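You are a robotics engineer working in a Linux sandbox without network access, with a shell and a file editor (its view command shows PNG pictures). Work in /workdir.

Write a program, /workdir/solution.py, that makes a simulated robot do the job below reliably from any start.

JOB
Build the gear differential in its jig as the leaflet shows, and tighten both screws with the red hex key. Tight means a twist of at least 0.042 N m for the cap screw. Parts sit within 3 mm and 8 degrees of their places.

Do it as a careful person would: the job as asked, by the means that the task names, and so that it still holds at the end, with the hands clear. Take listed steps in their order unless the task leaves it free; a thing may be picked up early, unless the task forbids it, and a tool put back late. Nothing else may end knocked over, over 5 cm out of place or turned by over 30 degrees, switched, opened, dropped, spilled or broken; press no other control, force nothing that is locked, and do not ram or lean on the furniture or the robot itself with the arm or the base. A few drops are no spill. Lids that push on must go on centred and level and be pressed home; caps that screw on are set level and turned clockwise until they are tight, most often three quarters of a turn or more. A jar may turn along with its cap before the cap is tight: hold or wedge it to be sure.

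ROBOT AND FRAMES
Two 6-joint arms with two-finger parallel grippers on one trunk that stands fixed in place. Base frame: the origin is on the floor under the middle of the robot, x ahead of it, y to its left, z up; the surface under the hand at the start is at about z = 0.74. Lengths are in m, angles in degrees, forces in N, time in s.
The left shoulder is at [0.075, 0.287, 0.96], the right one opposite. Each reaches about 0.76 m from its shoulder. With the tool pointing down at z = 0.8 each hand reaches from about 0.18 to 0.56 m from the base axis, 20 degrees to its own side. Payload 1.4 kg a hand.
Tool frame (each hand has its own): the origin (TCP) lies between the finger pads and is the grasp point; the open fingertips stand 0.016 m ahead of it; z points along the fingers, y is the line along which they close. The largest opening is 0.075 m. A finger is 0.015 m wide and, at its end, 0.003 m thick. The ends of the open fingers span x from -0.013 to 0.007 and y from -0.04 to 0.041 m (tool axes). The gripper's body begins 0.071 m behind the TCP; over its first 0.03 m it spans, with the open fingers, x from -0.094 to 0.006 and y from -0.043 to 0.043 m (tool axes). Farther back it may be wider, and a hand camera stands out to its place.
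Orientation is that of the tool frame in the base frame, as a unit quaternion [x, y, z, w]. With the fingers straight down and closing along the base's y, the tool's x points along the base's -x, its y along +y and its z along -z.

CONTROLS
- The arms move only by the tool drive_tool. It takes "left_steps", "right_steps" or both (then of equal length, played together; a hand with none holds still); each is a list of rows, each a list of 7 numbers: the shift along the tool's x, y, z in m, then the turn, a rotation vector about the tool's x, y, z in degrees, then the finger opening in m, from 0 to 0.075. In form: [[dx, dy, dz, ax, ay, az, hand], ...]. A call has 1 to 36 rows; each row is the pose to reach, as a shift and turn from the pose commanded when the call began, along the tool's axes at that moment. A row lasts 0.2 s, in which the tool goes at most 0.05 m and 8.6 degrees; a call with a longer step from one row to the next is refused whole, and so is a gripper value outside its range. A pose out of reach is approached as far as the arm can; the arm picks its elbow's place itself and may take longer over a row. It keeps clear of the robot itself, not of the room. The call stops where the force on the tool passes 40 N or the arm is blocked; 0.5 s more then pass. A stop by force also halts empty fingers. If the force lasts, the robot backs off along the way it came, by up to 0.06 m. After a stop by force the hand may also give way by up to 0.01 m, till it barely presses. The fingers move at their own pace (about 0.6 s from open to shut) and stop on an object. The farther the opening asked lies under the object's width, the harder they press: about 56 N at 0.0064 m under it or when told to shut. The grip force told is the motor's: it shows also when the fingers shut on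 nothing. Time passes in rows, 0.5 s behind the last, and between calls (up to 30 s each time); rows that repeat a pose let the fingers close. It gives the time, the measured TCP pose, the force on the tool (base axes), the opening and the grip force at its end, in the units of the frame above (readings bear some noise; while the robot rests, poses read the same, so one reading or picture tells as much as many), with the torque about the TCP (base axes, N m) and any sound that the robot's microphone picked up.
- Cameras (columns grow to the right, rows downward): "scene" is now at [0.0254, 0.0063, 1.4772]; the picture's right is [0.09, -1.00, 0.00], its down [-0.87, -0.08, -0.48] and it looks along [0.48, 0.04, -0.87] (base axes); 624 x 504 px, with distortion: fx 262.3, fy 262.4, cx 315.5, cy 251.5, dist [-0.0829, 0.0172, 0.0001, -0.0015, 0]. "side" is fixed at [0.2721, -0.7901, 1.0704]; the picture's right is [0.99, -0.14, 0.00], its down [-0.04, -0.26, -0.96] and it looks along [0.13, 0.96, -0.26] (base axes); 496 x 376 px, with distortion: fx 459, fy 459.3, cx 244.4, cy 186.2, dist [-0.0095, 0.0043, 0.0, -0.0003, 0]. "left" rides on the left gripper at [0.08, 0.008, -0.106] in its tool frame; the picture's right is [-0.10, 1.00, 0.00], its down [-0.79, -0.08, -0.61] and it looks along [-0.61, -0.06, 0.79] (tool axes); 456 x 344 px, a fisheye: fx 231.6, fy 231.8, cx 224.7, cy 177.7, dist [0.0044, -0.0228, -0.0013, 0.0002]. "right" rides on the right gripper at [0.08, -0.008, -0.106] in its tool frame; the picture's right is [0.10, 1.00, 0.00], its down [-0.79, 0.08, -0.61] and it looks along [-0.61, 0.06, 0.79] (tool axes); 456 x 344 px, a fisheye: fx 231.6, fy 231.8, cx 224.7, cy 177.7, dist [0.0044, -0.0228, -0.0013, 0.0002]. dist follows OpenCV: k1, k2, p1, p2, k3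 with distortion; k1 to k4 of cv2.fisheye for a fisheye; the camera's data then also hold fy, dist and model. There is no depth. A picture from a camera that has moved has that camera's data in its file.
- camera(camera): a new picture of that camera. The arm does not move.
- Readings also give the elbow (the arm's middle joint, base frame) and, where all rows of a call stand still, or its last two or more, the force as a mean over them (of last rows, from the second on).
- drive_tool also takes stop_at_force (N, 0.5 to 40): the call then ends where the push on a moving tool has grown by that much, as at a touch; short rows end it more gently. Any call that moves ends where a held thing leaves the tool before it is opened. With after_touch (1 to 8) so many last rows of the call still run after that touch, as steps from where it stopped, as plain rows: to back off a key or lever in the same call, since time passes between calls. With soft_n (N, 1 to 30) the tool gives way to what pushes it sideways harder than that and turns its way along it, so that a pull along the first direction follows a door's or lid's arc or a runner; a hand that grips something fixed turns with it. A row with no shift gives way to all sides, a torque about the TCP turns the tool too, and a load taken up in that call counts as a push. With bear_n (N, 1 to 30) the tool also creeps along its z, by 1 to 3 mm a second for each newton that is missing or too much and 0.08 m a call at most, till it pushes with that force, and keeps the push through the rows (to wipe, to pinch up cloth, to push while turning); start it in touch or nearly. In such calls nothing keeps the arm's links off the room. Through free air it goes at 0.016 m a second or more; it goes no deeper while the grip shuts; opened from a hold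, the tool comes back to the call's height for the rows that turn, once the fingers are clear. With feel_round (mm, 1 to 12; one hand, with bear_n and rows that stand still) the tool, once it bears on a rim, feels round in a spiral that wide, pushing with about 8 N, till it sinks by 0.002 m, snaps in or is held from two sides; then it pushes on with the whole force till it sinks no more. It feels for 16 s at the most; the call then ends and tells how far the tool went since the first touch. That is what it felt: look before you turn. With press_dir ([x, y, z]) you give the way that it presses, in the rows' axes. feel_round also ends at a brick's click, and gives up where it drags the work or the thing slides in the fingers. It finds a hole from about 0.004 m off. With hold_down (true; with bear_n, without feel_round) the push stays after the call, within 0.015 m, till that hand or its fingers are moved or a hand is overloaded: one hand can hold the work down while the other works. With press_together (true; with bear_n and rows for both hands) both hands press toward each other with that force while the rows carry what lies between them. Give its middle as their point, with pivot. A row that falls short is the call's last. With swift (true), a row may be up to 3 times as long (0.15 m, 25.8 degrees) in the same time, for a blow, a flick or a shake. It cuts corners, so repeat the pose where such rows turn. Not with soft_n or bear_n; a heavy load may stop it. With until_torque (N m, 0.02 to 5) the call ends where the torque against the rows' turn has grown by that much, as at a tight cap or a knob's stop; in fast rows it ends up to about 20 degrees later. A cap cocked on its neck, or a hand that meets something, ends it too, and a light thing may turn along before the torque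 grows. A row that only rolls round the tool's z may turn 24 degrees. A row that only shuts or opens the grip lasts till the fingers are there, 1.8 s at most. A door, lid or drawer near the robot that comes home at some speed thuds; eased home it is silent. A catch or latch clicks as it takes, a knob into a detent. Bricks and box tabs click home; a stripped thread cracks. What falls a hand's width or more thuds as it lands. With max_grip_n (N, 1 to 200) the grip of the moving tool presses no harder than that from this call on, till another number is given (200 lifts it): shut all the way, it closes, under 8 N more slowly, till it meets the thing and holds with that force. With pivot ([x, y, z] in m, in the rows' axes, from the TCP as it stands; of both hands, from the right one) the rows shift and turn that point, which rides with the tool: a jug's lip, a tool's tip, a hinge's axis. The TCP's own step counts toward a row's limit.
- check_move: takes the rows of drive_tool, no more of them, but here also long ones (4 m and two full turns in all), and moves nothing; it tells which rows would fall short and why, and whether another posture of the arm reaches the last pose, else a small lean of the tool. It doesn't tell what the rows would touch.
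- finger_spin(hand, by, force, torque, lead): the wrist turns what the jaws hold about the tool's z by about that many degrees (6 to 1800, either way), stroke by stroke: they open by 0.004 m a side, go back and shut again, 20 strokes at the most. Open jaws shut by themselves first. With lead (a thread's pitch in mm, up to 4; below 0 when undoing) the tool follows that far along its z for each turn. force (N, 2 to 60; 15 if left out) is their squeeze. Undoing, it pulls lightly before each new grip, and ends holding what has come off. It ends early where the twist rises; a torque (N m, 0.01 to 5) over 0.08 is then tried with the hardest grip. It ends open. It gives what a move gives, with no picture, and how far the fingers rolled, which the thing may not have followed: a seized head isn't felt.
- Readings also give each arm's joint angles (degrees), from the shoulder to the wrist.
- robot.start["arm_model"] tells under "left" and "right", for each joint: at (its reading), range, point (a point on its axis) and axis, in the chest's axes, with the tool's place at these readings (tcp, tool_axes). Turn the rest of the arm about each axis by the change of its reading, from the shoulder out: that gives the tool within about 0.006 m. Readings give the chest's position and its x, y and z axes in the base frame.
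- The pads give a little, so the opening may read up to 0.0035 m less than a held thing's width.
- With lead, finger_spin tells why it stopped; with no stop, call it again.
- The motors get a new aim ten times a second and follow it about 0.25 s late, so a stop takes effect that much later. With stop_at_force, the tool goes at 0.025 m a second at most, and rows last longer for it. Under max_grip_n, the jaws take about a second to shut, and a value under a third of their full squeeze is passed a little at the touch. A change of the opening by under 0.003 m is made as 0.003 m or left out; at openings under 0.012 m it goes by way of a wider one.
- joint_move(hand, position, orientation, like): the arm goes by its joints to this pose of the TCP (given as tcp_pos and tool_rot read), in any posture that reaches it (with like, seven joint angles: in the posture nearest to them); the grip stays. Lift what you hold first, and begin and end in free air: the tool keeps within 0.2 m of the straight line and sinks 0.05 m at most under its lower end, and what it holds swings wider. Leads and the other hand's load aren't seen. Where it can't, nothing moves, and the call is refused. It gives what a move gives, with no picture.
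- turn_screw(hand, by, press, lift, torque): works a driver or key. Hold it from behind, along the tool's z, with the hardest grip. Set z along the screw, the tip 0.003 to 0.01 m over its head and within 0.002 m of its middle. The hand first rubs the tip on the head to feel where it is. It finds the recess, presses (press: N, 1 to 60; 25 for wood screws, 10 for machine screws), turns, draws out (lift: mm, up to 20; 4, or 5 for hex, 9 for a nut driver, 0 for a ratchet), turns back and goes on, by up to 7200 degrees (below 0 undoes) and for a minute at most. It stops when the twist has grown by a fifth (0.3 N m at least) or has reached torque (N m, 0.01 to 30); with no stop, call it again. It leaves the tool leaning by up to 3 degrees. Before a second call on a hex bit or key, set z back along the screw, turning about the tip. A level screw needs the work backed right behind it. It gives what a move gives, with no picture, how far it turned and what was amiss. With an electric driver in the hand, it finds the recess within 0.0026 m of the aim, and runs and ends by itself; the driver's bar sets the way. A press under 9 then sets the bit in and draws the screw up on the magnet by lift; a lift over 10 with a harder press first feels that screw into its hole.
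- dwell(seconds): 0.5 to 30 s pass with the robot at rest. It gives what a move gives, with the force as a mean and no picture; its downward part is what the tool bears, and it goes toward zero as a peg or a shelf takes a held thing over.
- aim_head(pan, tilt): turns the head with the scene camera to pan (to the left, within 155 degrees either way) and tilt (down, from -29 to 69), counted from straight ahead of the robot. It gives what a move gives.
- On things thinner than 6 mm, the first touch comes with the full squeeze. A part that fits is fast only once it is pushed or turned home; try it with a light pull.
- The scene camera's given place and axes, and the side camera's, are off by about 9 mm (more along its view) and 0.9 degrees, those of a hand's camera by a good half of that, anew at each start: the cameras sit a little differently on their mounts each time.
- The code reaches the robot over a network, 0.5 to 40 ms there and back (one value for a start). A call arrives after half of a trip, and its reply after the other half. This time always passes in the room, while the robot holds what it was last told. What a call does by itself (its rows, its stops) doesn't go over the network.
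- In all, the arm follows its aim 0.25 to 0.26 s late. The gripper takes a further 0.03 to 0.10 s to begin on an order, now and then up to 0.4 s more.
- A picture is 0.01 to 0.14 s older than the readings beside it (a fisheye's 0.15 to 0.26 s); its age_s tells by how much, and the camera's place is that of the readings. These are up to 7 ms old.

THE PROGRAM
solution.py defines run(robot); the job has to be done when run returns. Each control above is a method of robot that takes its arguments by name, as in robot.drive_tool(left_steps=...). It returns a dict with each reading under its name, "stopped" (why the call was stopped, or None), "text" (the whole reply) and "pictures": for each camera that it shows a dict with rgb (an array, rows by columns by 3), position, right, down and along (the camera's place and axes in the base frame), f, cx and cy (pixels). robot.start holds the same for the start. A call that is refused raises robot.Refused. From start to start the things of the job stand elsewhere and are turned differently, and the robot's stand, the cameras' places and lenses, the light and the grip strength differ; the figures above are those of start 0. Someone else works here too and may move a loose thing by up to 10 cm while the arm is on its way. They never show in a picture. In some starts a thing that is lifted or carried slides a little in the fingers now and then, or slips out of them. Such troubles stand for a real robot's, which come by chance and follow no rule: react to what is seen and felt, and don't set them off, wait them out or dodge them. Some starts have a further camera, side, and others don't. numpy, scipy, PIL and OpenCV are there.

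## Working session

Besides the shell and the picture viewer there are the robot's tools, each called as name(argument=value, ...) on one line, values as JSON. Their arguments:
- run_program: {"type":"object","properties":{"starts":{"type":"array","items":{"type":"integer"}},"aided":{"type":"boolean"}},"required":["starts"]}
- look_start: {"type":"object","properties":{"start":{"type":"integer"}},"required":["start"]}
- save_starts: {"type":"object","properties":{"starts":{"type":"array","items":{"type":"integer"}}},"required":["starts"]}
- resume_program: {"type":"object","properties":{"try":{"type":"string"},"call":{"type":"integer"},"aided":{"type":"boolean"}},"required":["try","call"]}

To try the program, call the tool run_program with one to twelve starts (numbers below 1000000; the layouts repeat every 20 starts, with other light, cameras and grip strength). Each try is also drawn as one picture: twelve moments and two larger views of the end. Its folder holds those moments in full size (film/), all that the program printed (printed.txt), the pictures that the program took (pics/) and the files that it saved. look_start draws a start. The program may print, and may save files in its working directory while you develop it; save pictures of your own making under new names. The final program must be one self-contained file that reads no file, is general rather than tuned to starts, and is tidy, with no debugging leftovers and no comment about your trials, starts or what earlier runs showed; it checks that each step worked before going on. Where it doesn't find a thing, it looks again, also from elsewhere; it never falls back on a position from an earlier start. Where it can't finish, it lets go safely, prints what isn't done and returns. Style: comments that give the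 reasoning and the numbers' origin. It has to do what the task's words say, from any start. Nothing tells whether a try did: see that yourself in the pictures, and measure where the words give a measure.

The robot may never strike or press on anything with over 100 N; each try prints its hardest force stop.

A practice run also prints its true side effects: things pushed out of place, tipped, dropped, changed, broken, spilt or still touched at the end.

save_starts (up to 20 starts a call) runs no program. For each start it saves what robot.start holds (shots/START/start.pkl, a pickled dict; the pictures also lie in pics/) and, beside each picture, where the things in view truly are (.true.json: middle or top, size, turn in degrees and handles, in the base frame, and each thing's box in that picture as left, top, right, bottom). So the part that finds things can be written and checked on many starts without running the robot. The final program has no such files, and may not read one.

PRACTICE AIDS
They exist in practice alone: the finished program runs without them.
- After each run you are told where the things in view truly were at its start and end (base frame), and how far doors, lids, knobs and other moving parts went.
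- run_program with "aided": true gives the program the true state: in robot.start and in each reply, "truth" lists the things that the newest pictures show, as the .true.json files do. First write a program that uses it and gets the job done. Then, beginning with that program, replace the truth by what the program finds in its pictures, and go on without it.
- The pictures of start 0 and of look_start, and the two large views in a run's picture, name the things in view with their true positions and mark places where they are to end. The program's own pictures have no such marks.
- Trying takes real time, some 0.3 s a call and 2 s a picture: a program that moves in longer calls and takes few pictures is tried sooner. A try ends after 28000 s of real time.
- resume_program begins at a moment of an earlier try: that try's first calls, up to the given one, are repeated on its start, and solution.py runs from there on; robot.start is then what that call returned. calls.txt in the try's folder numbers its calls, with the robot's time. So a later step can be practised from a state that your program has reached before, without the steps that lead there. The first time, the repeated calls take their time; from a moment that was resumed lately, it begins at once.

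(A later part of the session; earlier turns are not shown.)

```bash
cd /workdir; cat src/f_motion.py src/g_cell.py src/i_handle.py
```

```text
# ---------------------------------------------------------------------------- moving

class Trouble(Exception):
    """A step did not work out."""


def between(A, B, f):
    return nudge(A, gap(B, A) * f)


def lifted(T, by):
    """T moved by a vector, or straight up by a number."""
    return frame(T[:3, 3] + (by * Z if np.isscalar(by) else by), T[:3, :3])


class Hand(Arm):
    """Drives one arm against its friction.

    A joint stays put until its command is about BAND ahead, then follows that far behind. So the command leads
    each joint by its band while it is to move, and returns to the joint afterwards.
    """

    BAND = np.array([0.3, 1.9, 0.85, 1.1, 0.9, 0.7]) * RAD
    STIFFNESS = np.array([80, 80, 80, 10, 10, 10])  # N m per radian, from pressing on the table
    SCATTER = np.array([0.06, 0.25, 0.4, 0.15, 0.1, 0.1]) * RAD  # of a small step, as the joint breaks free

    def __init__(self, robot, name):
        super().__init__(robot.start, name)
        self.robot, self.world = robot, None
        self.aim, self.exact, self.jaws = self.chain.fk(self.q), False, min(self.opening, 0.075)
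        # Friction differs from arm to arm, so these are learnt as it moves: the lead while gliding, and the
        # lead that breaks a joint free in a short or a long kick, either way round.
        self.band = self.BAND * 0.85
        self.stiction = np.array([[self.BAND * 1.35] * 2, [self.BAND * [1.5, 0.9, 1, 1, 1, 1]] * 2])

    def call(self, control, **arguments):
        reply = getattr(self.robot, control)(**arguments)
        self.world.read(reply)
        return reply

    def resync(self):
        """Makes the commanded pose known again, after a stop or a control that chose its own way. Free air only."""
        for rise in (0, 0.004, 0.01):
            T = lifted(self.chain.fk(self.q), rise)
            try:
                self.call("joint_move", hand=self.name, position=T[:3, 3].tolist(), like=self.chain.reading(self.q),
                          orientation=Rotation.from_matrix(T[:3, :3]).as_quat().tolist())
                self.aim, self.exact = T, True
                return
            except self.robot.Refused:
                continue

    def play(self, commands, **options):
        """Runs rows through these commanded joints. Returns the last reply."""
        poses = [self.aim]
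        for q in commands:
            T, last = self.chain.fk(q), poses[-1]
            step = gap(T, last)
            n = math.ceil(max(norm(step[:3]) / 0.048, norm(step[3:]) / (8.3 * RAD), 1e-9))
            poses += [between(last, T, (i + 1) / n) for i in range(n)]
        for first in range(0, len(poses) - 1, 36):
            part = [inv(poses[first]) @ T for T in poses[first + 1:first + 37]]
            rows = [[*D[:3, 3], *(rotvec(D) / RAD), self.jaws] for D in part]
            reply = self.call("drive_tool", **{self.name + "_steps": np.array(rows).tolist()}, **options)
            if reply["stopped"] or "out of reach" in reply["text"] or "bear_n" in options:
                self.aim, self.exact = self.chain.fk(self.q), False
                return reply
        self.aim = poses[-1]
        return reply

    def lead(self, q, force, tip):
        """How far the command must lie beyond the joints q to exert `force` at the point `tip` of the tool."""
        T, pts, axes = self.chain.links(q)
        return np.cross(axes, apply(T, tip) - pts) @ force / self.STIFFNESS

    def line(self, goal, start=None):
        """Joints along the straight line to the true pose `goal`, or None if the arm can't follow it."""
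        start = self.tool() if start is None else start
        step = gap(goal, start)
        n = math.ceil(max(norm(step[:3]) / 0.012, norm(step[3:]) / (4 * RAD), 1e-9))
        path = [self.joints_for(between(start, goal, (i + 1) / n), 1.5 * RAD) for i in range(n)]
        return None if any(q is None for q in path) else path

    def paced(self, path, pace):
        """The joint path from the present pose, cut into rows of `pace` metres that start and end gently."""
        path = np.array([self.q] + list(path))
        poses = [self.chain.fk(q) for q in path]
        steps = np.array([gap(b, a) for a, b in zip(poses, poses[1:])])
        length = np.r_[0, np.cumsum(np.maximum(norm(steps[:, :3], axis=1), 0.3 * norm(steps[:, 3:], axis=1)) + 1e-9)]
        n = math.ceil(length[-1] / pace)
        speed = np.minimum(1, np.minimum(np.arange(1, n + 3), np.arange(n + 2, 0, -1)) / 2.5) if n > 1 else np.ones(1)
        marks = np.r_[0, np.cumsum(speed)] / speed.sum() * length[-1]
        return np.array([np.interp(marks, length, column) for column in path.T]).T

    def glide(self, path, pace=0.03):
        """Follows a joint path and comes to rest, so that a picture taken next is a still one."""
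        if path is None:
            raise Trouble(f"the {self.name} arm can't reach there")
        path = self.paced(path, pace)
        way = np.clip(np.diff(path, axis=0) / (0.04 * RAD), -1, 1)
        commands = list(np.clip(path[1:] + way * self.band, self.chain.lo + 0.003, self.chain.hi - 0.003))
        reply = self.play(commands + commands[-1:] * 2 + [path[-1]])
        if self.exact:
            short = (path[-1] - self.q) * way[-1] * (np.abs(path[-1] - path[0]) > 0.8 * RAD)
            self.band = np.clip(self.band + 0.3 * np.clip(short, -0.6 * RAD, 0.6 * RAD), 0.4 * self.BAND, 1.6 * self.BAND)
        if (np.abs(self.q - path[-1]) > self.BAND + 1.2 * RAD).any():
            print("glide off", self.name, (self.q - path[-1]) / RAD, reply["stopped"], reply["text"][:200].split("left_tcp")[0])  #dev
        return reply

    def slide(self, goal, pace=0.02):
        return self.glide(self.line(goal), pace)

    def inch(self, step):
        """Turns joints by small amounts, each with a short kick that barely breaks it free."""
        before, long = self.q, (np.abs(step) > 0.7 * RAD) | (np.arange(6) == 0)
        which, gain = (long.astype(int), (step > 0).astype(int), range(6)), np.where(long, 1.0, 0.5)
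        kick, rows = np.sign(step) * self.stiction[which] + step / gain, np.where(long, 3, 1)
        self.play([before + np.where(rows > i, kick, step) for i in range(rows[step != 0].max() + 2)])
        short = np.abs(step) - np.sign(step) * (self.q - before)
        self.stiction[which] += 0.5 * np.clip(short / gain, -0.4 * RAD, 0.4 * RAD)
        self.stiction = np.clip(self.stiction, 0.5 * self.BAND, 2.4 * self.BAND)

    def settle(self, goal, point, allow, tries=8):
        """Brings the tool to the true pose `goal` within `allow` (shift at `point`, turn; base axes).

        Each round uses only the joints whose gain outweighs their scatter. Returns whether it got there.
        """
        for _ in range(tries):
            T = self.tool()
            tip = apply(inv(goal), point)
            error = np.r_[point - apply(T, tip), gap(goal, T)[3:]] / allow
            if np.abs(error).max() < 1 or _ == tries - 1: print("  settle", _, (error * allow * SC).round(2))  #dev
            if np.abs(error).max() < 1:
                return True
            J = self.chain.jacobian(self.q)
            J[:3] += np.cross(J[3:].T, apply(T, tip) - T[:3, 3]).T
            J, best = J / allow[:, None], None
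            for choice in range(1, 64):
                used = np.array([choice >> j & 1 for j in range(6)], bool)
                step = np.zeros(6)
                step[used] = np.linalg.solve(J[:, used].T @ J[:, used] + np.eye(used.sum()) * (0.2 / RAD) ** 2, J[:, used].T @ error)
                cost = 3 * norm(error - J @ step) ** 2 + ((J * self.SCATTER)[:, used] ** 2).sum()
                if best is None or cost < best[0]:
                    best = cost, step
            self.inch(best[1])
        return False

    def grip(self, opening, force=200, wait=5):
        self.jaws = opening
        return self.call("drive_tool", **{self.name + "_steps": [[0, 0, 0, 0, 0, 0, opening]] * wait}, max_grip_n=force)


# ---------------------------------------------------------------------------- the work place

KIND = {"jig": "jig", "gear board": "gear board", "flange board": "flange board", "case": "case", "lower sun": "sun",
        "cross": "cross", "upper sun": "sun", "gasket": "gasket", "ring": "ring", "first screw": "screw",
        "second screw": "screw", "key": "key", "bearing": "bearing", "cup": "cup"}
MARKS = ("jig", "gear board", "flange board")
LIMB = 0.045  # half the thickness of an arm's links


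def pointing(p, roll=0.0, pitch=0.0, side=0.0):
    """A tool frame at p with the fingers down, rolled about the vertical, then leaned (degrees)."""
    return frame(p, rz(roll * RAD) @ rx(side * RAD) @ ry((180 - pitch) * RAD))


def apart(a, b, far=0.04):
    """The gap between two things; gaps over `far` are given as `far`."""
    if norm(a.centre() - b.centre()) > a.shape.radius + b.shape.radius + far:
        return far
    for one, other in ((a, b), (b, a)):
        pts = apply(inv(other.T) @ one.T, one.shape.skin)
        pts = pts[((pts > other.shape.lo - far) & (pts < other.shape.hi + far)).all(1)]
        if len(pts):
            far = min(far, other.shape.distance(pts).min())
    return far


def lowest(thing):
    return (thing.shape.skin @ thing.T[2, :3]).min() + thing.T[2, 3]


class Cell:
    """Both hands in their surroundings: looking, and getting about without touching anything."""

    def __init__(self, robot):
        self.robot, self.rng, self.views, self.walls = robot, np.random.default_rng(0), [], []
        self.left, self.right = self.hands = Hand(robot, "left"), Hand(robot, "right")
        self.world = self.left.world = self.right.world = World(self.hands, KIND)
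        self.things = self.world.things
        self.firm = list(MARKS)  # things whose places can be trusted to steady a picture

    def other(self, hand):
        return self.left if hand is self.right else self.right

    def picture(self, hand):
        view = View(self.robot.camera(camera=hand.name)["pictures"][hand.name])
        view.T = hand.tool() @ hand.eye()
        # The gripper's rails hide all below a third of a focal length; the lens's circle ends at 0.98.
        y, x = np.indices(view.free.shape)
        view.free[(y > view.c[1] + 0.3 * view.f[1]) | (np.hypot(x - view.c[0], y - view.c[1]) > 0.96 * view.f[0])] = 0
        view.balance()
        return view

    def look(self, hand, *wanted, need=0.45):
        """Takes a picture, finds its camera by the firm things, then measures the wanted ones. Returns their scores."""
        view, world = self.picture(hand), self.world
        eye = world.slot[hand.name].start + 12
        if world.P.diagonal()[eye:eye + 3].max() > (0.6 * MM) ** 2 and not world.held(hand):
            world.measure(hand, view, hand.body()[0], 0.4)
        firm = [self.things[name] for name in self.firm if name in self.things and self.things[name] not in wanted]
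        firm.sort(key=lambda t: norm(t.centre() - view.T[:3, 3]) / math.sqrt(t.shape.radius))
        view.T = hand.tool() @ hand.eye()
        seen = {}
        if world.orient(hand, view, firm):
            for thing in firm + list(wanted):
                if thing.name in MARKS or thing in wanted or norm(thing.centre() - view.T[:3, 3]) < 0.22:
                    world.last = None  #dev
                    seen[thing.name] = world.measure(hand, view, thing, need if thing in wanted else 0.5)
                    seen[thing.name + "#"] = world.last  #dev
        view.T, view.own = hand.tool() @ hand.eye(), world.scene(hand)[len(self.things):]
        view.cache, view.steady = {}, any((seen.get(t.name) or 0) >= 0.5 for t in firm)
        self.views.append(view)
        dev_look(self, hand, view, seen, wanted)  #dev
        return [seen.get(thing.name) for thing in wanted]

    def limbs(self, hand, q):
        pts = hand.chain.links(q + hand.bend(q, hand.fix))[1]
        pts[0] = pts[0] - 0.16 * Z  # the shoulder stands on a post
        return np.concatenate([np.linspace(pts[i], pts[i + 1], n) for i, n in ((0, 4), (1, 6), (2, 6), (3, 2))])

    def room(self, hand, q, fingers=None, load=None, skip=(), extra=(), far=0.04):
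        """The least gap between the arm at the joints q, with `load` (a thing and its grip), and all else."""
        T, other = hand.tool(q), self.other(hand)
        own = hand.body(T, fingers) + ([load[0].at(T @ load[1])] if load else [])
        rest = [t for t in self.things.values() if t.name not in skip and t.name != own[-1].name] + list(extra) + self.walls
        limbs = self.limbs(hand, q)
        far = min([far] + [lowest(t) - TABLE for t in own] + [t.distance(limbs).min() - LIMB for t in self.walls]
                  + [t.distance(limbs[:7]).min() - LIMB for t in own])
        if other.name not in skip:
            theirs, body = self.limbs(other, other.q), other.body()
            # The robot refuses to come near itself, so the arms keep a further 15 mm apart.
            far = min([far + 0.015, norm(limbs[:, None] - theirs, axis=2).min() - 2 * LIMB]
                      + [t.distance(limbs).min() - LIMB for t in body] + [t.distance(theirs).min() - LIMB for t in own]
                      + [apart(a, b, far + 0.015) for a in own for b in body]) - 0.015
        for a in own:
            for b in rest:
                far = apart(a, b, far)
        return far

    def load(self, hand):
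        thing = self.world.held(hand)
        return thing and (thing, self.world.grips[thing.name][1])

    def raised(self, hand, q, height):
        """Joints for the pose at q lifted by `height`, drawn in toward the shoulder as far as the reach needs."""
        T = hand.tool(q)
        inward = unit((hand.chain.base - T[:3, 3]) * [1, 1, 0])
        tries = (hand.joints_for(lifted(T, height * (Z + k * inward)), 1.5 * RAD) for k in (0, 0.25, 0.5, 1))
        return next((found for found in tries if found is not None), None)

    def route(self, hand, goal):
        """A joint path to the joints `goal` that keeps 25 mm from everything, or as much as its ends allow."""
        load = self.load(hand)
        ends = [min(0.025, self.room(hand, q, load=load)) for q in (hand.q, goal)]
        places = [hand.tool(q)[:3, 3] for q in (hand.q, goal)]

        def spare(corners, least):
            worst, path = 1.0, []
            for a, b in zip(corners, corners[1:]):
                path += list(np.linspace(a, b, 2 + int(np.abs(b - a) @ [1, 1, 1, 0.6, 0.6, 0.4] / (3 * RAD)))[1:])
            for i in self.rng.permutation(len(path)):
                p = hand.tool(path[i])[:3, 3]
                need = min([0.025] + [end - 0.003 + 0.25 * norm(p - place) for end, place in zip(ends, places)])
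                worst = min(worst, self.room(hand, path[i], load=load, far=0.026) - need)
                if worst < least:
                    break
            return worst, path

        best = -1.0, None
        heights = [(0, 0), (0.04, 0), (0, 0.04), (0.04, 0.04), (0.08, 0.04), (0.04, 0.08), (0.09, 0.09), (0.14, 0.14)]
        for i, (up, down) in enumerate(heights + list(self.rng.uniform(0, 0.14, (40, 2)))):
            corners = [hand.q, self.raised(hand, hand.q, up), self.raised(hand, goal, down), goal]
            if i >= len(heights):
                corners.insert(2, hand.joints_for(pointing(self.rng.uniform([0.2, -0.15, 0.92], [0.42, 0.15, 1.05])
                                                           + hand.chain.base[1] * Y, self.rng.uniform(-60, 60))))
            best = max(best, spare([q for q in corners if q is not None], best[0]), key=lambda found: found[0])
            if best[0] >= 0:
                break
        if best[0] < 0: print("route", hand.name, i, round(best[0] * 1e3, 1), np.round(ends, 3))  #dev
        return best[1] if best[0] > -0.012 else None

    def travel(self, hand, goal):
        """Takes the hand through free air to the true pose `goal`."""
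        q = hand.joints_for(goal, 1.5 * RAD)
        if not hand.exact:
            hand.resync()
        hand.glide(None if q is None else self.route(hand, q), 0.03 if self.world.held(hand) else 0.04)

    def park(self, hand):
        self.travel(hand, pointing([0.25, math.copysign(0.42, hand.chain.base[1]), 0.98]))

    def behold(self, hand, point, bearing, slope, distance, *wanted):
        """Looks at `point` from about that distance, along a ray of about that bearing and slope from the vertical.

        The point comes to lie 22 degrees above the picture's middle, clear of the fingers. Returns the scores of
        the wanted things, or None if there is no such view.
        """
        eye = hand.eye()
        ray = eye[:3, :3] @ unit([0, -0.4, 1])
        changes = itertools.product(range(-120, 121, 20), range(-30, 31, 10), (0, 0.025, 0.05), (0, -20, 20))
        blocks = [t for t in self.things.values() if t.distance(point) > 0.025]
        for turn, lean, farther, side in sorted(changes, key=lambda c: norm(np.array(c) / [40, 15, 0.03, 15])):
            T = pointing(point, bearing + turn, slope + lean - 15, side) @ frame(-eye[:3, 3] - ray * (distance + farther))
            q, camera = hand.joints_for(T, 6 * RAD), apply(T, eye[:3, 3])
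            if (q is not None and self.room(hand, q, SHAPES["open"], self.load(hand), far=0.025) >= 0.025
                    and trace(blocks, camera, unit(point - camera)[None])[0][0] > distance + farther - 0.03):
                hand.jaws = hand.jaws if self.world.held(hand) else 0.075
                self.travel(hand, T)
                return self.look(hand, *wanted)
        return None


# ---------------------------------------------------------------------------- taking and setting parts

class Hold:
    """A way to hold a part: the point between the pads (mm along its axis), the width there, how far the
    fingertips reach past that point, the squeeze, and the step between the closing directions that work."""

    def __init__(self, height, width, past, force, step=15, flip=False, first=0):
        self.height, self.width, self.past, self.force = height * MM, width * MM, past * MM, force
        self.turns, self.flip = range(first, 360, step), flip

    def frame(self, turn, lean):
        """The tool in the part's frame. The finger widens backward, so a deep hold lies a little behind its front."""
        R = (rx(math.pi) if self.flip else np.eye(3)) @ pointing([0, 0, 0], turn, lean)[:3, :3]
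        return frame(self.height * Z, R) @ frame([0, 0, self.past - 0.016])


HOLDS = {"case": Hold(31, 54, 8, 200), "lower sun": Hold(32, 28, 4.5, 200), "cross": Hold(4.7, 27.8, 2.2, 200, 90),
         "upper sun": Hold(9, 8, 8, 200, flip=True), "gasket": Hold(0.75, 54.2, 2.5, 6), "ring": Hold(16.5, 19.4, 5, 200),
         "screw": Hold(16, 6.6, 3, 200), "key": Hold(86, 13.2, 14, 200, 180), "bearing": Hold(4.5, 31.8, 3.5, 200),
         "cup": Hold(12, 16, 6, 200)}


class Handler(Cell):
    """Plans grips, and picks parts up with them."""

    def comfort(self, hand, T, fingers, skip, extra=(), want=0.004):
        """How good a working pose is: about 0 at best, None if it is out of reach or touches something."""
        q = hand.joints_for(T, 5 * RAD)
        if q is None or hand.joints_for(lifted(T, 0.025), 2 * RAD) is None:
            return None
        room = min(self.room(hand, q, f, None, skip, extra, 3 * want) for f in fingers)
        if room < 0.0003:
            return None
        spare = np.minimum(q - hand.chain.lo, hand.chain.hi - q)
        spare[2] = q[2] - hand.chain.crank - 15 * RAD
        return -want / room + 1 / 3 - (np.maximum(0, 1 - spare / (25 * RAD)) ** 2).sum() - 0.1 * abs(q[5]) - 0.3 * abs(q[4])

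    def plan(self, thing, hold, seats, hands, extra=()):
        """The best (merit, hand, tool in the part's frame, seat, opening) to take `thing` to one of `seats`."""
        best, skip = None, (thing.name, "left", "right")
        shut, eased = finger_shape(hold.width), finger_shape(hold.width + 0.005)
        wide = {gap: finger_shape(min(0.075, hold.width + gap)) for gap in (0.016, 0.009)}
        for hand in hands:
            placing = {}
            for lean in sorted(range(-50, 51, 5), key=abs):
                if best and best[0] > -abs(lean) / 25:
                    break
                for turn in hold.turns:
                    grip = hold.frame(turn, lean)
                    T = thing.T @ grip
                    if T[2, 2] > -0.55 or abs(T[2, 1]) > 0.62 or hand.joints_for(T) is None:
                        continue
                    if apart(hand.body(T, shut)[1], thing) < 0.004:
                        continue
                    takes = [(self.comfort(hand, T, (fingers, shut), skip), gap) for gap, fingers in wide.items()]
                    takes = [(merit - 0.004 / gap + 0.25, gap) for merit, gap in takes if merit is not None]
                    for seat in seats if takes else ():
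                        key = tuple((seat @ grip)[:3].round(3).ravel() + 0)
                        if key not in placing:
                            placing[key] = self.comfort(hand, seat @ grip, (eased,), skip, extra)
                        if placing[key] is not None:
                            merit = max(takes)[0] + placing[key] - abs(lean) / 25 - 2 * (1 + T[2, 2])
                            if best is None or merit > best[0]:
                                best = merit, hand, grip, seat, min(0.075, hold.width + max(takes)[1])
        return best

    def take(self, name, seats, hands):
        """Picks a part up so that it can go to one of `seats`. Returns the hand and the seat."""
        thing, hold = self.things[name], HOLDS.get(name) or HOLDS[KIND[name]]
        found = self.plan(thing, hold, seats, hands)
        if found is None:
            raise Trouble(f"no grip on the {name}")
        merit, hand, grip, seat, hand.jaws = found
        print("plan", name, hand.name, round(merit, 2), (hand.joints_for(thing.T @ grip) / RAD).round(0), (hand.joints_for(seat @ grip) / RAD).round(0), hand.jaws)  #dev

        def goal(back=0.0):
            return lifted(thing.T @ grip, back * unit(Z - (thing.T @ grip)[:3, 2]))

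        self.travel(hand, goal(0.045))
        self.look(hand, thing)
        hand.slide(goal(hold.past + 0.014))
        self.look(hand, thing)
        allow = np.r_[0.7 * MM, 0.7 * MM, 1.2 * MM, [1.5 * RAD] * 3]
        hand.settle(goal(hold.past + 0.014), thing.centre(), allow * [2, 2, 4, 1, 1, 1], 3)
        hand.slide(goal(0.002), 0.008)
        self.look(hand, thing)
        hand.settle(goal(), apply(thing.T, hold.height * Z), allow)
        self.look(hand, thing)
        hand.settle(goal(), apply(thing.T, hold.height * Z), allow)
        hand.grip(0, hold.force)
        print("gripped", hand.opening, (gap(hand.tool(), goal()) * SC).round(1))  #dev
        self.world.put(thing, spread(1, 2), hand)
        hand.slide(lifted(hand.tool(), 0.035), 0.01)
        self.look(hand, thing)
        print("in hand", hand.opening, (gap(inv(hand.tool()) @ thing.T @ grip, np.eye(4)) * SC).round(1))  #dev
        return hand, seat
```

```bash
cd /workdir; cat src/dev.py aid.py; for f in exp5.py exp6.py exp7.py exp8.py exp10.py exp11.py; do echo "#### $f"; cat $f; done; cat build.sh pr.sh show.py lib.py
```

```text
import pickle as _pk, time as _tm, os as _os, io as _io
np.set_printoptions(precision=3,suppress=True,linewidth=170)
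SC=np.array([1e3,1e3,1e3,57.3,57.3,57.3])
_out=None
def print(*a,**k):
    global _out
    import builtins,sys
    if __name__=='lib' or __name__=='__main__' and 'robot_link' not in sys.argv[0]: return builtins.print(*a,**k)
    if _out is None: _out=open('out.txt','w')
    builtins.print(*a,file=_out,flush=True)
class Rec:
    """dev only: logs calls"""
    def __init__(s,robot):
        s.r=robot;s.start=robot.start;s.Refused=robot.Refused;s.f=open('log.pkl','wb');s.n=0;s.tag=None;s.truth={};s.t=0
        s.put('start',{},robot.start)
    def put(s,name,k,r):
        r=dict(r);s.t=r.get('t',s.t)
        if r.get('truth'): s.last_truth=r['truth']
        if r.get('pictures'): r['pictures']={c:{**p,'rgb':cv2.imencode('.png',p['rgb'])[1]} for c,p in r['pictures'].items()}
        _pk.dump((name,k,r,s.tag),s.f);s.f.flush()
    def __getattr__(s,name):
        def f(**k):
            try: r=getattr(s.r,name)(**k)
            except s.Refused as e:
                print('REFUSED',name,e);raise
            s.n+=1;s.put(name,k,r)
            if name in('finger_spin','turn_screw') or r.get('stopped') or 'bear_n' in k or 'sound' in r.get('text',''):
                print('  [%d %s] %s | %s'%(s.n,name,r.get('stopped'),' ; '.join(l for l in r['text'].split('\n') if not l.startswith(('left_','right_','chest','head pan','left joints','right joints')))[:500]))
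            return r
        return f
def load_log(d):
    L=[];f=open(d+'/log.pkl','rb')
    while True:
        try: e=_pk.load(f)
        except EOFError: break
        for p in (e[2].get('pictures') or {}).values(): p['rgb']=cv2.imdecode(p['rgb'],1)
        L.append(e)
    return L
def rpose(r,h): return frame(r[h+'_tcp_pos'],Rotation.from_quat(r[h+'_tool_rot']).as_matrix())
def down(p,yaw=0,pitch=0,side=0): return frame(p,rz(yaw*RAD)@rx(side*RAD)@ry((180-pitch)*RAD))
class _P(_pk.Pickler):
    def persistent_id(s,o):
        if isinstance(o,type) and globals().get(o.__name__) is o and o.__module__ not in('builtins',) and not o.__module__.startswith(('scipy','numpy')): return 'c:'+o.__name__
        if isinstance(o,Rec): return 'robot'
        if isinstance(o,Shape):
            for k,v in SHAPES.items():
                if v is o: return 's:'+k
    def reducer_override(s,o):
        if type(o).__name__ in globals() and globals()[type(o).__name__] is type(o) and hasattr(o,'__dict__') and not type(o).__module__.startswith(('scipy','numpy')):
            d=dict(o.__dict__)
            if 'cache' in d: d['cache']={}
            return (_blank_proxy,(type(o),),d)
        return NotImplemented
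import copyreg as _cr
_blank_proxy=object.__new__
def dev_dump(o,f): _P(open(f,'wb')).dump(o)
def dev_load(f,robot=None):
    class U(_pk.Unpickler):
        def persistent_load(s,p): return robot if p=='robot' else SHAPES[p[2:]] if p[0]=='s' else globals()[p[2:]]
    return U(open(f,'rb')).load()
_t0=_tm.time()
def dev_mark(cell,name):
    v=cell.views;cell.views=v[-12:];cell.ncalls=cell.robot.n
    dev_dump(cell,'cp_%s.pkl'%name.replace(' ','_'));cell.views=v
    print('=== CHECKPOINT',name,'call',cell.robot.n,'t',cell.robot.t,'real %.0f cpu %.0f'%(_tm.time()-_t0,_tm.process_time()))
def dev_resume(robot,run,name):
    c=dev_load('/workdir/runs/%s/cp_%s.pkl'%(run,name.replace(' ','_')),robot);robot.n=c.ncalls
    for h in c.hands:
        if not hasattr(h,'exact'): h.exact=h.aim is not None;h.aim=h.aim if h.exact else h.chain.fk(h.q)
    return c
def dev_look(cell,hand,view,seen,wanted):
    n=cell.robot.n;o=[]
    for k,v in seen.items():
        if k.endswith('#') or v is None: continue
        f=seen[k+'#'];o.append('%s %.2f'%(k,v)+(' %s v%.1f m%.0f'%((f[0]*SC).round(1),f[1],f[2]) if any(t.name==k for t in wanted) or f[2]>25 else ''))
    print(' look',n,hand.name,'|'.join(o))
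    _os.makedirs('v',exist_ok=True)
    dev_dump((view,[t.at(t.T.copy()) for t in cell.things.values()],[t.name for t in wanted],hand.tool()),'v/%04d.pkl'%n)
NAMES={'differential jig':['jig'],'gear board':['gear board'],'flange board':['flange board'],'differential case':['case'],'planet cross':['cross'],'sun gear':['lower sun','upper sun'],'gasket':['gasket'],'ring gear':['ring'],'hub bearing':['bearing'],'drive cup':['cup'],'cap screw':['first screw','second screw'],'red hex key':['key']}
def aided_init(c,truth):
    for t in truth:
        if 'leaflet' in t['name']:
            c.walls=[Thing('leaflet',Shape([box('white',0,270,425,198)],30),frame([*t['centre'][:2],TABLE],rz(t['yaw']*RAD)))]
        if t['name'] not in NAMES: continue
        ns=NAMES[t['name']];n=ns[t['tilt']>150] if 'sun' in t['name'] else [n for n in ns if n not in c.things][0]
        sh=SHAPES[KIND[n]]
        if n in MARKS:
            T=frame([*t['centre'][:2],TABLE],rz((t['yaw']+90)*RAD));cov=spread([1e-3]*3,1e-3) if n=='jig' else spread([2,2,.1],[.02,.02,1])
        else:
            T=frame(t['centre'],rz(t['yaw']*RAD)@rx(math.pi*(t['tilt']>150)))@frame(-sh.mid);tl=t['tilt']%180
            cov=spread([1.5,1.5,.7],[tl+.5,tl+.5,2])
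        c.world.put(Thing(n,sh,T),cov)
def tell(c,*names):
    c.robot.camera(camera='scene')
    for t in c.robot.last_truth:
        if any(n in t['name'] for n in names): print('   TRUTH',t['name'],np.array(t['centre'])*1e3,t['yaw'],t['tilt'],t['foot_top_z'])
def show(c,*names):
    for n in names:
        t=c.things[n];print('   EST',n,(t.centre()*1e3).round(1),'yaw %.1f'%(math.atan2(t.T[1,0],t.T[0,0])/RAD),'axis',(t.T[:3,2]/RAD).round(1)[:2])
def seats_of(T,n): return [T@frame(R=rz(2*math.pi*k/n)) for k in range(n)]
def warm(c):
    for h in c.hands: c.park(h)
    J=c.things['jig'].T[:3,3]
    for h,s in((c.left,1),(c.right,-1)):
        for p,roll,pitch,side,op in(([-.06,.16,.2],0,0,0,.075),([-.03,.07,.16],-40,10,0,.02),([-.05,.2,.14],50,0,-20,.02),([0,.12,.17],-80,0,0,.05)):
            h.jaws=op;T=pointing(J+np.array(p)*[1,s,1],roll*s,pitch,side*s)
            try: c.travel(h,T)
            except Trouble as e: print(e);continue
            c.look(h)
        c.park(h)
def peek(c,hand,thing,seat):
    """observer's opinion without changing the filter"""
    import copy
    if not getattr(c,'watching',0): return
    o=c.other(hand);c.look(o);v=c.views[-1];t=thing.at(thing.T.copy())
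    sc,_=fit_thing(t,[v],c.world.scene(o),spread(1.5,1.5))
    d=gap(t.T,thing.T)[:3];r=unit(thing.centre()-v.T[:3,3]);d-=r*(d@r)
    print('   peek %.2f'%sc,(d*1e3).round(1))
def goal_of(c,thing,seat): return lambda z: lifted(seat@inv(c.world.grips[thing.name][1]),z)
def at(c,hand,thing,seat,loose=None,tag='AT'):
    if loose: c.world.loosen(thing,spread(*loose))
    c.look(hand,thing);print('   '+tag,(gap(thing.T,seat)*SC).round(1),'F',hand.force,'open',hand.opening);peek(c,hand,thing,seat)
def hover(c,hand,thing,seat,up,allow=(.3,.3,1.5,1,1,.7),point=0,obs=True):
    goal=goal_of(c,thing,seat)
    c.travel(hand,goal(up+0.02));c.watching=False
    c.look(hand,thing);hand.slide(goal(up+.002),0.008)
    for i in range(2):
        c.look(hand,thing);hand.settle(goal(up),apply(seat,point*Z)+up*Z,np.array(allow)/SC)
    at(c,hand,thing,seat,tag='HOVER')
    return goal
def release(c,hand,thing,seat,opening,name,up=.04):
    hand.grip(opening);thing.T=seat.copy();c.world.put(thing,spread([.7,.7,2],2))
    hand.slide(lifted(hand.tool(),up),0.01);at(c,hand,thing,seat,tag='END');tell(c,name)
    if thing.name not in c.firm and thing.name in('case','ring'): c.firm.append(thing.name)
    dev_mark(c,thing.name)
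def refresh(c,name):
    """aid: puts a thing where the truth says if it has been moved"""
    for cam in('scene','left','right'):
        c.robot.camera(camera=cam)
        ts=[t for t in c.robot.last_truth if name in NAMES.get(t['name'],[])]
        old=c.things[name]
        if 'sun' in name: ts=[t for t in ts if (t['tilt']>150)==(old.T[2,2]<0)]
        if 'screw' in name: ts=[t for t in ts if t['centre'][2]<.79 and not any(norm(o.centre()-t['centre'])<.004 for o in c.things.values() if o is not old)]
        if not ts: continue
        t=min(ts,key=lambda t:norm(np.array(t['centre'])-old.centre()))
        if norm(np.array(t['centre'])-old.centre())>.004:
            print('MOVED',name,t);sh=old.shape;tl=t['tilt']%180
            old.T=frame(t['centre'],rz(t['yaw']*RAD)@rx(math.pi*(t['tilt']>150)))@frame(-sh.mid);c.world.put(old,spread([1.5,1.5,.7],[tl+.5,tl+.5,2]))
        return
def screws(robot,cam='right'):
    robot.camera(camera=cam);print('   TRUTH',[(t['name'],t['centre'],t['yaw'],t['tilt']) for t in robot.last_truth if 'screw' in t['name'] or 'key' in t['name'] or 'case' in t['name']])
def tipat(c,hand,key,seat,tag='',look=True):
    if look: c.look(hand,key)
    print('   TIP',tag,((key.T[:3,3]-seat[:3,3])*1e3).round(2),'rot',(gap(key.T,seat)[3:]/RAD).round(1),'F',hand.force,'roll %.0f'%(hand.q[5]/RAD))
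def about(T,point,a): return frame(point)@frame(R=rz(a*RAD))@frame(-point)@T
#### exp5.py
def run(robot):
    robot=Rec(robot);c=dev_resume(robot,'010_start1','case');c.firm.append('case')
    case=c.things['case'];case.T=c.things['jig'].T@frame([0,0,.0285],rz(90*RAD));c.world.put(case,spread([.2,.2,.4],[.1,.1,.5]));c.look(c.left)
    C=lambda z:case.T@frame([0,0,z*MM])
    c.travel(c.left,pointing([.33,.33,.95]));refresh(c,'upper sun');refresh(c,'lower sun')
    hand,seat=c.take('lower sun',seats_of(lifted(C(-10.3),.024),24),[c.left]);thing=c.things['lower sun'];seat=lifted(seat,-.024)
    goal=hover(c,hand,thing,seat,.0298+.003);c.seat=seat;dev_mark(c,'sun hover')
    for z in(.028,.025):
        hand.slide(goal(z),0.003);at(c,hand,thing,seat,(1,2))
    release(c,hand,thing,seat,.036,'sun')
    refresh(c,'cross');refresh(c,'upper sun')
    hand,seat=c.take('cross',seats_of(lifted(C(31.5),.007)@frame(R=rz(45*RAD)),4),[c.left]);thing=c.things['cross'];seat=lifted(seat,-.007)
    goal=hover(c,hand,thing,seat,.0088+.003);c.seat=seat;dev_mark(c,'cross hover')
    for z in(.006,):
        hand.slide(goal(z),0.003);at(c,hand,thing,seat,(1,2))
    release(c,hand,thing,seat,.036,'cross')
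    refresh(c,'upper sun')
    hand,seat=c.take('upper sun',seats_of(C(73.3)@frame(R=rx(math.pi)),24),[c.left]);thing=c.things['upper sun']
    goal=hover(c,hand,thing,seat,.006,point=.038);c.seat=seat;dev_mark(c,'upper hover')
    for z in(.001,):
        hand.slide(goal(z),0.003);at(c,hand,thing,seat,(1,2))
    release(c,hand,thing,seat,.02,'sun')
#### exp6.py
def run(robot):
    robot=Rec(robot);c=Handler(robot)
    for h in c.hands: c.park(h)
    robot.aim_head(pan=0,tilt=60);robot.dwell(seconds=.5);robot.camera(camera='scene')
    tr=robot.last_truth;aided_init(c,[t for t in tr if 'board' in t['name'] or 'jig' in t['name'] or 'leaflet' in t['name']])
    for h,b,s in((c.left,'gear board',1),(c.right,'flange board',-1)):
        B=c.things[b].T[:3,3]
        for dx,dy,bear,slope,d in((0,-.07,-10,15,.27),(.09,-.05,-45,25,.23),(-.09,-.05,-80,15,.23),(-.08,.12,20,5,.23),(.09,.12,50,25,.23)):
            r=c.behold(h,B+[dx,dy*s,0.008],bear*s,slope,d);print(r,h.q/RAD)
        c.park(h)
    dev_mark(c,'survey')
#### exp7.py
def run(robot):
    robot=Rec(robot);c=dev_resume(robot,'013_start1','upper sun');case=c.things['case']
    C=lambda z:case.T@frame([0,0,z*MM])
    c.park(c.left);refresh(c,'gasket')
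    hand,seat=c.take('gasket',seats_of(C(38.3),4),[c.right]);thing=c.things['gasket']
    goal=hover(c,hand,thing,seat,.0057+.003);c.seat=seat;dev_mark(c,'gasket hover')
    for z in(.005,.002):
        hand.slide(goal(z),0.003);at(c,hand,thing,seat,(1,2))
    release(c,hand,thing,seat,.066,'gasket')
    refresh(c,'ring')
    hand,seat=c.take('ring',seats_of(C(39.8),4),[c.right]);thing=c.things['ring']
    c.travel(hand,goal_of(c,thing,seat)(.06));c.look(hand,thing);hand.slide(goal_of(c,thing,seat)(.038));dev_mark(c,'ring high')
    goal=goal_of(c,thing,seat)
    for i in range(2):
        c.look(hand,thing);hand.settle(goal(.036),apply(seat,.036*Z),np.array((.3,.3,1.5,1,1,.7))/SC)
    at(c,hand,thing,seat,tag='HOVER');dev_mark(c,'ring hover')
    for z in(.028,.018,.008):
        hand.slide(goal(z),0.003);at(c,hand,thing,seat,(1,2))
    for i in range(2):
        c.look(hand,thing);hand.settle(goal(.007),apply(seat,.007*Z),np.array((.5,.5,1.5,1,1,.5))/SC,4)
    dev_mark(c,'ring low')
    for z in(.003,-.001):
        hand.slide(goal(z),0.003);at(c,hand,thing,seat,(1,2))
    release(c,hand,thing,seat,.03,'ring')
#### exp8.py
def run(robot):
    robot=Rec(robot);c=dev_resume(robot,'014_start1','ring');case=c.things['case']
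    C=lambda z,x=0:case.T@frame([x,0,z*MM])
    ring=c.things['ring'];ring.T=C(39.8);c.world.put(ring,spread(.2,.2))
    for name,s in(('first screw',1),('second screw',-1)):
        c.travel(c.right,pointing([.3,-.2,.9]));refresh(c,name)
        hand,seat=c.take(name,seats_of(C(33+5.3,s*PITCH),12),[c.right]);thing=c.things[name]
        dev_mark(c,name+' held')
        goal=hover(c,hand,thing,seat,.0087+.002);c.seat=seat;dev_mark(c,name+' hover')
        for z in(.006,.002,-.001):
            hand.slide(goal(z),0.003);at(c,hand,thing,seat,(1,2))
        release(c,hand,thing,seat,.014,'screw')
#### exp10.py
def run(robot):
    robot=Rec(robot);c=dev_resume(robot,'025_start1','stroke1');hand=c.right;key=c.things['key'];a0=c.a0;top=c.top.copy()+[.0005,0,-.0035]
    G=c.world.grips['key'][1];tip=G[:3,3]
    pose=lambda a,z:frame(top+z*Z,rz(a*RAD))@inv(G)
    arc=lambda a,b,z:[hand.joints_for(pose(t,z),1.5*RAD) for t in np.linspace(a,b,2+int(abs(a-b)/6))]
    def turn(a,b,z,F):
        path=np.array(arc(a,b,z));way=np.clip(np.diff(path,axis=0)/(.04*RAD),-1,1)
        cmd=[q+w*hand.band+hand.lead(q,-F*Z,tip) for q,w in zip(path[1:],way)]
        r=hand.play(cmd+cmd[-1:]);lag=wrap(math.atan2(key.T[1,0],key.T[0,0])/RAD-b,360)
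        print('   %4d'%(a0-b),((key.T[:3,3]-top)*1e3).round(1),'lag %.2f'%lag,'T',r['right_wrist_torque'][2],[l for l in r['text'].split('\n') if 'sound' in l or 'crack' in l or 'hear' in l]);return lag
    for n in range(4):
        J=hand.chain.jacobian(hand.q);v=np.cross(J[3:,1],top-hand.chain.links(hand.q)[1][1]);off=v/v[2]*.002
        for i in range(2):
            c.look(hand);hand.settle(lifted(pose(a0,0),off),top+off,np.array((.3,.3,1,1,1,4))/SC,5)
        print('settled',((key.T[:3,3]-top-off)*1e3).round(1))
        q=hand.q.copy();dq=np.zeros(6);dq[1]=hand.band[1]+.003/abs(v[2])
        hand.play([q+dq*.8+hand.lead(q,-2*Z,tip),q+dq+hand.lead(q,-5*Z,tip)]);print('down',((key.T[:3,3]-top)*1e3).round(1),hand.force)
        a=0;lag=0;marked=0
        while a<187 and lag<10:
            step=11 if lag<.6 else 3
            lag=turn(a0-a,a0-a-step,-.002,5);a+=step
            if lag>.6 and not marked: marked=1;c.a=a;dev_mark(c,'seated')
        if lag>=10: break
        turn(a0-a,a0-a+2.5,-.002,0)
        hand.slide(pose(a0-a+2.5,.005),.004);print('up',((key.T[:3,3]-top)*1e3).round(1));hand.glide(arc(a0-a+2.5,a0,.005),.04);screws(robot,'scene')
        dev_mark(c,'stroke%d'%n)
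#### exp11.py
def run(robot):
    robot=Rec(robot);c=Handler(robot);hand=c.right
    c.park(c.left);hand.jaws=0
    c.travel(hand,pointing([.3,-.42,.8]));hand.slide(pointing([.3,-.42,.765]))
    hand.slide(pointing([.3,-.42,.745]),.004);q0=hand.q.copy();T0=hand.chain.fk(q0);data=[]
    K=np.array([80,80,80,10,10,10.]);J=hand.chain.jacobian(q0)
    for F in([0,0,-8],[0,0,-16],[6,0,-20],[-6,0,-20],[10,0,-20],[-10,0,-20],[0,0,-20],[0,6,-20],[0,-6,-20],[0,9,-20],[0,-9,-20],[0,0,-20],[0,0,-10]):
        qc=q0+J[:3].T@np.array(F,float)/K
        r=hand.play([qc]*8);w=np.r_[r.get('right_mean force',r['right_ft_force']),r['right_wrist_torque']];tau=-hand.chain.jacobian(hand.q).T@w
        print(F,w[:3],'moved',(gap(hand.chain.fk(hand.q),T0)*SC).round(1),'dq',((qc-hand.q)/RAD).round(1),'tau',tau.round(2));data.append((qc-hand.q,tau))
    dq,tau=map(np.array,zip(*data))
    for j in range(6): print(j,np.polyfit(dq[:,j],tau[:,j],1))
    hand.play([q0]*3)
#!/bin/bash
# build.sh exp.py : dev build ; build.sh : final build
cd /workdir
if [ -n "$1" ]; then cat src/[a-z]_*.py src/dev.py "$@" > solution.py
else cat src/[a-z]_*.py | grep -v '#dev' > solution.py; fi
python3 -m py_compile solution.py
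#!/bin/bash
# pr.sh [run] : printed.txt without landmark scores
R=$(ls -d /workdir/runs/$1* | tail -1); echo $R
sed -E 's/(jig|gear board|flange board) [0-9.]+(\||$)//g; s/  +/ /g' $R/out.txt | cut -c1-${W:-260}
"""show.py run ids|all|a-b [-r radius_mm (0: whole picture)] [-n no overlay] [-s size] [-c cols] [-t thing]"""
from lib import *
import argparse
a=argparse.ArgumentParser();a.add_argument('run');a.add_argument('ids',nargs='*');a.add_argument('-r',type=float,default=45);a.add_argument('-n',action='store_true')
a.add_argument('-s',type=int,default=320);a.add_argument('-c',type=int,default=4);a.add_argument('-t');a.add_argument('-o',default='view/a.png');a.add_argument('-b',action='store_true');a.add_argument('-g',type=float,default=0.8);a.add_argument('-z',type=float,default=0);a=a.parse_args()
d=glob.glob('runs/%s*'%a.run)[0];have=sorted(int(os.path.basename(f)[:4]) for f in glob.glob(d+'/v/*.pkl'))
ids=[]
for s in a.ids or ['0-99999']:
    lo,hi=(s.split('-')*2)[:2];ids+=[i for i in have if int(lo)<=i<=int(hi)]
ims=[]
for i in ids:
    v,th,wanted,tool=dev_load(d+'/v/%04d.pkl'%i);T={t.name:t for t in th}
    for plain in([True,False] if a.b else [a.n]):
        draw=[] if plain else th+v.own[:1]+[t for t in v.own if 'fingers' in t.name]
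        if a.r==0: im=overlay(v,draw,k=a.s/320,box=(0,0,456,270),gamma=a.g)
        else:
            n=a.t or (wanted[0] if wanted else 'jig');im=crop(v,draw,(T[n].centre() if n in T else T['jig'].centre())+a.z*1e-3*Z,a.r*1e-3,a.s,gamma=a.g)
        cv2.putText(im,str(i),(3,14),0,0.5,(0,0,255),1);ims.append(im)
mont(ims,a.o,1,a.c);print(ids)
import glob,os,sys,pickle
for _f in sorted(glob.glob('/workdir/src/[a-z]_*.py'))+['/workdir/src/dev.py']: exec(compile(open(_f).read(),_f,'exec'))
from mont import mont
def overlay(v,things,others=(),k=2,box=None,gamma=1):
    im=v.rgb[:,:,::-1].copy()
    if gamma!=1: im=((im/255.)**gamma*255).astype(np.uint8)
    x0,y0,x1,y1=box if box is not None else (0,0,im.shape[1],im.shape[0])
    M=np.array([[k,0,-k*x0+(k-1)/2],[0,k,-k*y0+(k-1)/2]],float)
    im=cv2.warpAffine(im,M,(int((x1-x0)*k),int((y1-y0)*k)),flags=cv2.INTER_CUBIC)
    for t in things:
        e=Edges(v,t,list(others)+list(things),most=3000)
        for p,n in zip(e.px@M[:,:2].T+M[:,2],e.n):
            d=np.array([n[1],-n[0]])*0.8
            cv2.line(im,tuple(np.int32((p-d)*16)),tuple(np.int32((p+d)*16)),(255,0,255),1,cv2.LINE_AA,4)
    return im
def around(v,p,r):
    c=v.project(np.array(p,float));w=r/norm(p-v.T[:3,3])*v.f[0];return (c[0]-w,c[1]-w,c[0]+w,c[1]+w)
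def crop(v,things,p,r,size=300,others=(),gamma=1):
    b=around(v,p,r);return cv2.resize(overlay(v,things,others,size/(b[2]-b[0]),b,gamma),(size,size))
```

```bash
cd /workdir; ./pr.sh 025 | cut -c1-200 | tail -60; ./pr.sh 026 | cut -c1-200 | grep -v '^ *settle ' | awk 'NR<60'
```

```text
/workdir/runs/025_start1
 look 616 right ring 0.62
 settle 4 [ 0.02 0.14 0.47 -0.23 -0.5 -1.19]
 look 621 right ring 0.65|case 0.31
 settle 2 [ 0.03 -0.07 0.66 -0.1 -0.25 -1.49]
settled [-0. 0.1 -0.7]
down [-0.6 -0.6 -4.8] [ 0.1 -0.1 5.6]
 19 [-0.8 0. -4.2] lag -0.00 dq [-0.1 0.2 2.1 -0.9 1.2 0.7] F [1.5, 2.8, 6.9] T 0.0 []
 38 [-0.7 -0.3 -4.2] lag 0.10 dq [-0. 0.4 1.7 -0.4 1.3 0.8] F [2.5, 2.3, 7.0] T 0.0 []
 57 [-0.1 -0.7 -4.4] lag 0.24 dq [ 0. 0.1 2.3 -0.7 1.4 1. ] F [1.9, 1.8, 5.6] T 0.01 []
 76 [-0.3 -0.6 -4.4] lag 0.14 dq [-0.1 0.5 1.6 -0. 1.3 0.8] F [1.2, 1.9, 3.1] T 0.02 []
 95 [-0.1 -0.3 -4.4] lag 0.34 dq [-0.1 1. 1.4 -0.1 1.3 1. ] F [0.3, 0.0, 4.2] T 0.01 []
 114 [ 0. -0.4 -4.8] lag 0.25 dq [-0.1 2.1 -0. 1.5 1.1 0.9] F [-1.0, -1.1, 5.5] T 0.02 []
 133 [ 0.5 -0.5 -4.8] lag 0.24 dq [-0.1 2.3 -0.3 1.7 1.1 0.9] F [-1.3, -1.8, 4.7] T 0.02 []
 152 [ 0.8 -0.7 -5.1] lag 0.22 dq [-0.1 2. 0. 1.3 1. 1. ] F [-1.9, -2.1, 2.8] T 0.04 []
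 171 [ 0.6 -0.3 -5.1] lag 0.20 dq [-0.1 2.4 -0.6 1.6 0.9 0.8] F [-1.5, -2.2, 3.3] T 0.02 []
 190 [ 0.4 -0.2 -5.2] lag 0.24 dq [-0. 2.1 -0.2 1.1 -0.5 1. ] F [-1.8, -2.0, 2.8] T 0.06 []
 look 635 right ring 0.61
end [ 0.2 0.6 -4.5]
=== CHECKPOINT turned0 call 635 t 995.2 real 634 cpu 2
 184 [ 1.5 1.2 -3.1] lag 0.02 dq [-0.1 -1.4 1.5 -0.8 0.2 -0.8] F [2.1, 2.2, 0.6] T -0.01 []
up [-1.7 -1.4 -0.7]
 TRUTH [('differential case', [0.355, 0.02, 0.791], 90.0, 0), ('cap screw', [0.355, 0.042, 0.811], 170.0, 0), ('cap screw', [0.293, -0.259, 0.757], -130.0, 0), ('red hex key', [0.357, 0.039, 0.878], -
=== CHECKPOINT stroke0 call 639 t 1005.3 real 644 cpu 2
 look 640 right ring 0.62
 settle 4 [ 0.19 -0.01 1.2 -0.24 -0.07 -3.02]
 look 646 right ring 0.63|case 0.30
 settle 4 [-0.3 0.12 1.14 -0.31 0.05 -3.39]
settled [ 0.1 -0.1 -1.1]
down [-0.4 -1.2 -5.2] [1. 0.9 7.1]
 19 [-0.6 -0.9 -4.7] lag 0.30 dq [ 0. 0.3 2. -0.9 1.2 1.1] F [1.4, 1.8, 5.1] T 0.01 []
 38 [-0.3 -1.3 -4.8] lag 0.14 dq [ 0.1 0.6 1.5 -0.2 1.4 1. ] F [0.8, 1.1, 3.8] T 0.01 []
 57 [-0.7 -1. -4.6] lag 0.26 dq [ 0. 0.6 1.5 -0. 1.4 1. ] F [1.3, 2.2, 5.8] T -0.01 []
 76 [-0.6 -0.7 -4.7] lag 0.02 dq [-0. 0.5 1.6 0. 1.4 0.8] F [1.9, 1.6, 6.1] T 0.03 []
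 95 [-0.4 -0.7 -4.9] lag 0.23 dq [-0.1 1.2 1. 0.2 1.3 0.9] F [0.4, -0.5, 2.6] T 0.03 []
 114 [-0.1 -0.5 -5.1] lag 0.21 dq [-0.1 1.9 0.1 1.3 1.3 0.9] F [-0.5, -1.0, 4.0] T 0.02 []
 133 [ 0.4 -0.2 -5.2] lag 0.14 dq [-0.1 2.2 -0.5 1.8 1.2 0.9] F [-1.5, -1.2, 4.5] T 0.05 []
 152 [ 0.6 0.1 -5.3] lag -0.01 dq [-0.1 2.2 -0.4 1.6 1. 0.7] F [-1.5, -1.9, 1.5] T 0.01 []
 171 [ 0.9 -0. -5.5] lag 0.26 dq [-0.1 1.8 0.2 1.1 1. 1. ] F [-1.9, -2.5, 2.2] T 0.0 []
 190 [ 0.3 0.4 -5.7] lag 0.12 dq [-0.1 1.8 0.2 0.8 -0.5 0.8] F [-2.7, -2.3, 2.1] T 0.01 []
 look 663 right ring 0.64
end [ 0.5 1.1 -4.9]
=== CHECKPOINT turned1 call 663 t 1034.9 real 684 cpu 3
 184 [ 1.6 1.8 -3.5] lag -0.14 dq [-0.1 -1.3 1.5 -0.6 0.3 -1. ] F [2.6, 2.9, 1.2] T 0.0 []
up [0.7 0.1 4.3]
 TRUTH [('differential case', [0.355, 0.02, 0.791], 90.0, 0), ('cap screw', [0.293, -0.259, 0.757], -130.0, 0), ('red hex key', [0.356, 0.039, 0.878], -38.0, 0)]
=== CHECKPOINT stroke1 call 667 t 1045.0 real 694 cpu 3
/workdir/runs/026_start1
 look 668 right ring 0.60
 look 671 right ring 0.68|case 0.31
settled [ 0.1 0.1 -0. ]
down [-0.8 -1.6 -3.6] [-0.7 -1. 6.2]
 11 [-1. -0.9 -2.9] lag 0.18 T 0.08 []
 22 [-1.6 -0.4 -3.1] lag -0.07 T -0.01 []
 33 [-1.5 -0.5 -3.2] lag 0.22 T 0.01 []
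 44 [-1.3 -0.5 -3.2] lag -0.03 T 0.07 []
 55 [-1.4 -0.2 -3.3] lag 0.18 T 0.02 []
 66 [-0.6 -0.5 -2.9] lag 0.17 T 0.05 []
 77 [-0.5 -0.1 -3. ] lag 0.02 T 0.03 []
 88 [-0.5 -0.3 -3.2] lag 0.29 T 0.02 []
 99 [-0.7 0. -3.5] lag 0.28 T 0.05 []
 110 [-0.2 0. -3.7] lag 0.26 T 0.04 []
 121 [-0. -0.2 -3.6] lag 0.37 T 0.03 []
 132 [ 0.4 -0.2 -3.7] lag 0.37 T 0.02 []
 143 [ 0.4 -0.6 -3.8] lag 0.29 T 0.08 []
 154 [ 0.2 -0.9 -3.8] lag 0.20 T -0.01 []
 165 [ 0.2 -1. -3.9] lag 0.30 T 0.02 []
 176 [ 0.3 -1.4 -3.9] lag 0.32 T 0.06 []
 187 [-0.6 -1.9 -3.8] lag 0.32 T 0.02 []
 184 [ 0.1 -0.4 -2.3] lag -0.09 T 0.0 []
up [-0.3 0.4 4.3]
 TRUTH [('differential case', [0.355, 0.02, 0.791], 90.0, 0), ('cap screw', [0.355, 0.042, 0.81], -140.0, 0), ('cap screw', [0.293, -0.259, 0.757], -130.0, 0), ('red hex key', [0.357, 0.039, 0.875], -
=== CHECKPOINT stroke0 call 696 t 1081.9 real 183 cpu 2
 look 697 right ring 0.62
 look 700 right ring 0.64|case 0.31
settled [-0.1 0.1 0. ]
down [-1.2 -0.7 -3.9] [ 0.8 -0.1 7.9]
 11 [-0.9 -0.6 -3.3] lag 0.24 T 0.05 []
 22 [-0.3 -1.1 -3.3] lag 0.34 T 0.04 []
 33 [ 0.3 -1.4 -3.1] lag 0.15 T 0.06 []
 44 [ 0.4 -1.7 -3.1] lag 0.22 T 0.01 []
 55 [ 0.8 -2.4 -3.2] lag 0.22 T 0.06 []
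 66 [ 1.3 -3.1 -3.1] lag 0.18 T 0.03 []
 77 [ 1.2 -2.9 -3. ] lag 0.38 T 0.08 []
 88 [ 1.3 -3.2 -3.2] lag 0.33 T 0.06 []
 99 [ 1.7 -3.8 -3.5] lag 0.48 T 0.04 []
 110 [ 1.9 -4. -3.6] lag 0.51 T 0.07 []
 121 [ 1.7 -4.3 -3.8] lag 0.14 T 0.03 []
 132 [ 1.7 -4.8 -3.9] lag 0.36 T 0.03 []
 143 [ 1.5 -5.1 -3.8] lag 0.63 T -0.01 []
=== CHECKPOINT seated call 714 t 1101.3 real 231 cpu 2
 146 [ 0.1 -6.2 -7.7] lag 0.13 T 0.08 []
 157 [-0.2 -6.1 -7.7] lag 0.40 T 0.02 []
 168 [-0.9 -5.1 -7.6] lag 0.26 T 0.03 []
 179 [-1.2 -5.4 -7.7] lag 0.43 T 0.01 []
 190 [-2.1 -5.1 -7.8] lag 0.59 T 0.02 []
 187 [-1.4 -3.9 -6.4] lag -0.01 T -0.05 []
up [-1.1 -1.4 1.7]
 TRUTH [('differential case', [0.355, 0.02, 0.791], 90.0, 0), ('cap screw', [0.355, 0.042, 0.81], -154.0, 0), ('cap screw', [0.293, -0.259, 0.757], -130.0, 0), ('red hex key', [0.357, 0.039, 0.875], -
=== CHECKPOINT stroke1 call 723 t 1116.5 real 257 cpu 2
 look 724 right ring 0.65
 look 730 right ring 0.62|case 0.24
settled [-0.1 0.1 -0. ]
down [-1.4 -1.7 -4. ] [-0.8 -0.9 5.7]
 11 [-0.5 -1.4 -3.2] lag 0.24 T 0.05 []
 22 [-0.1 -1.3 -3.2] lag 0.30 T 0.05 []
```

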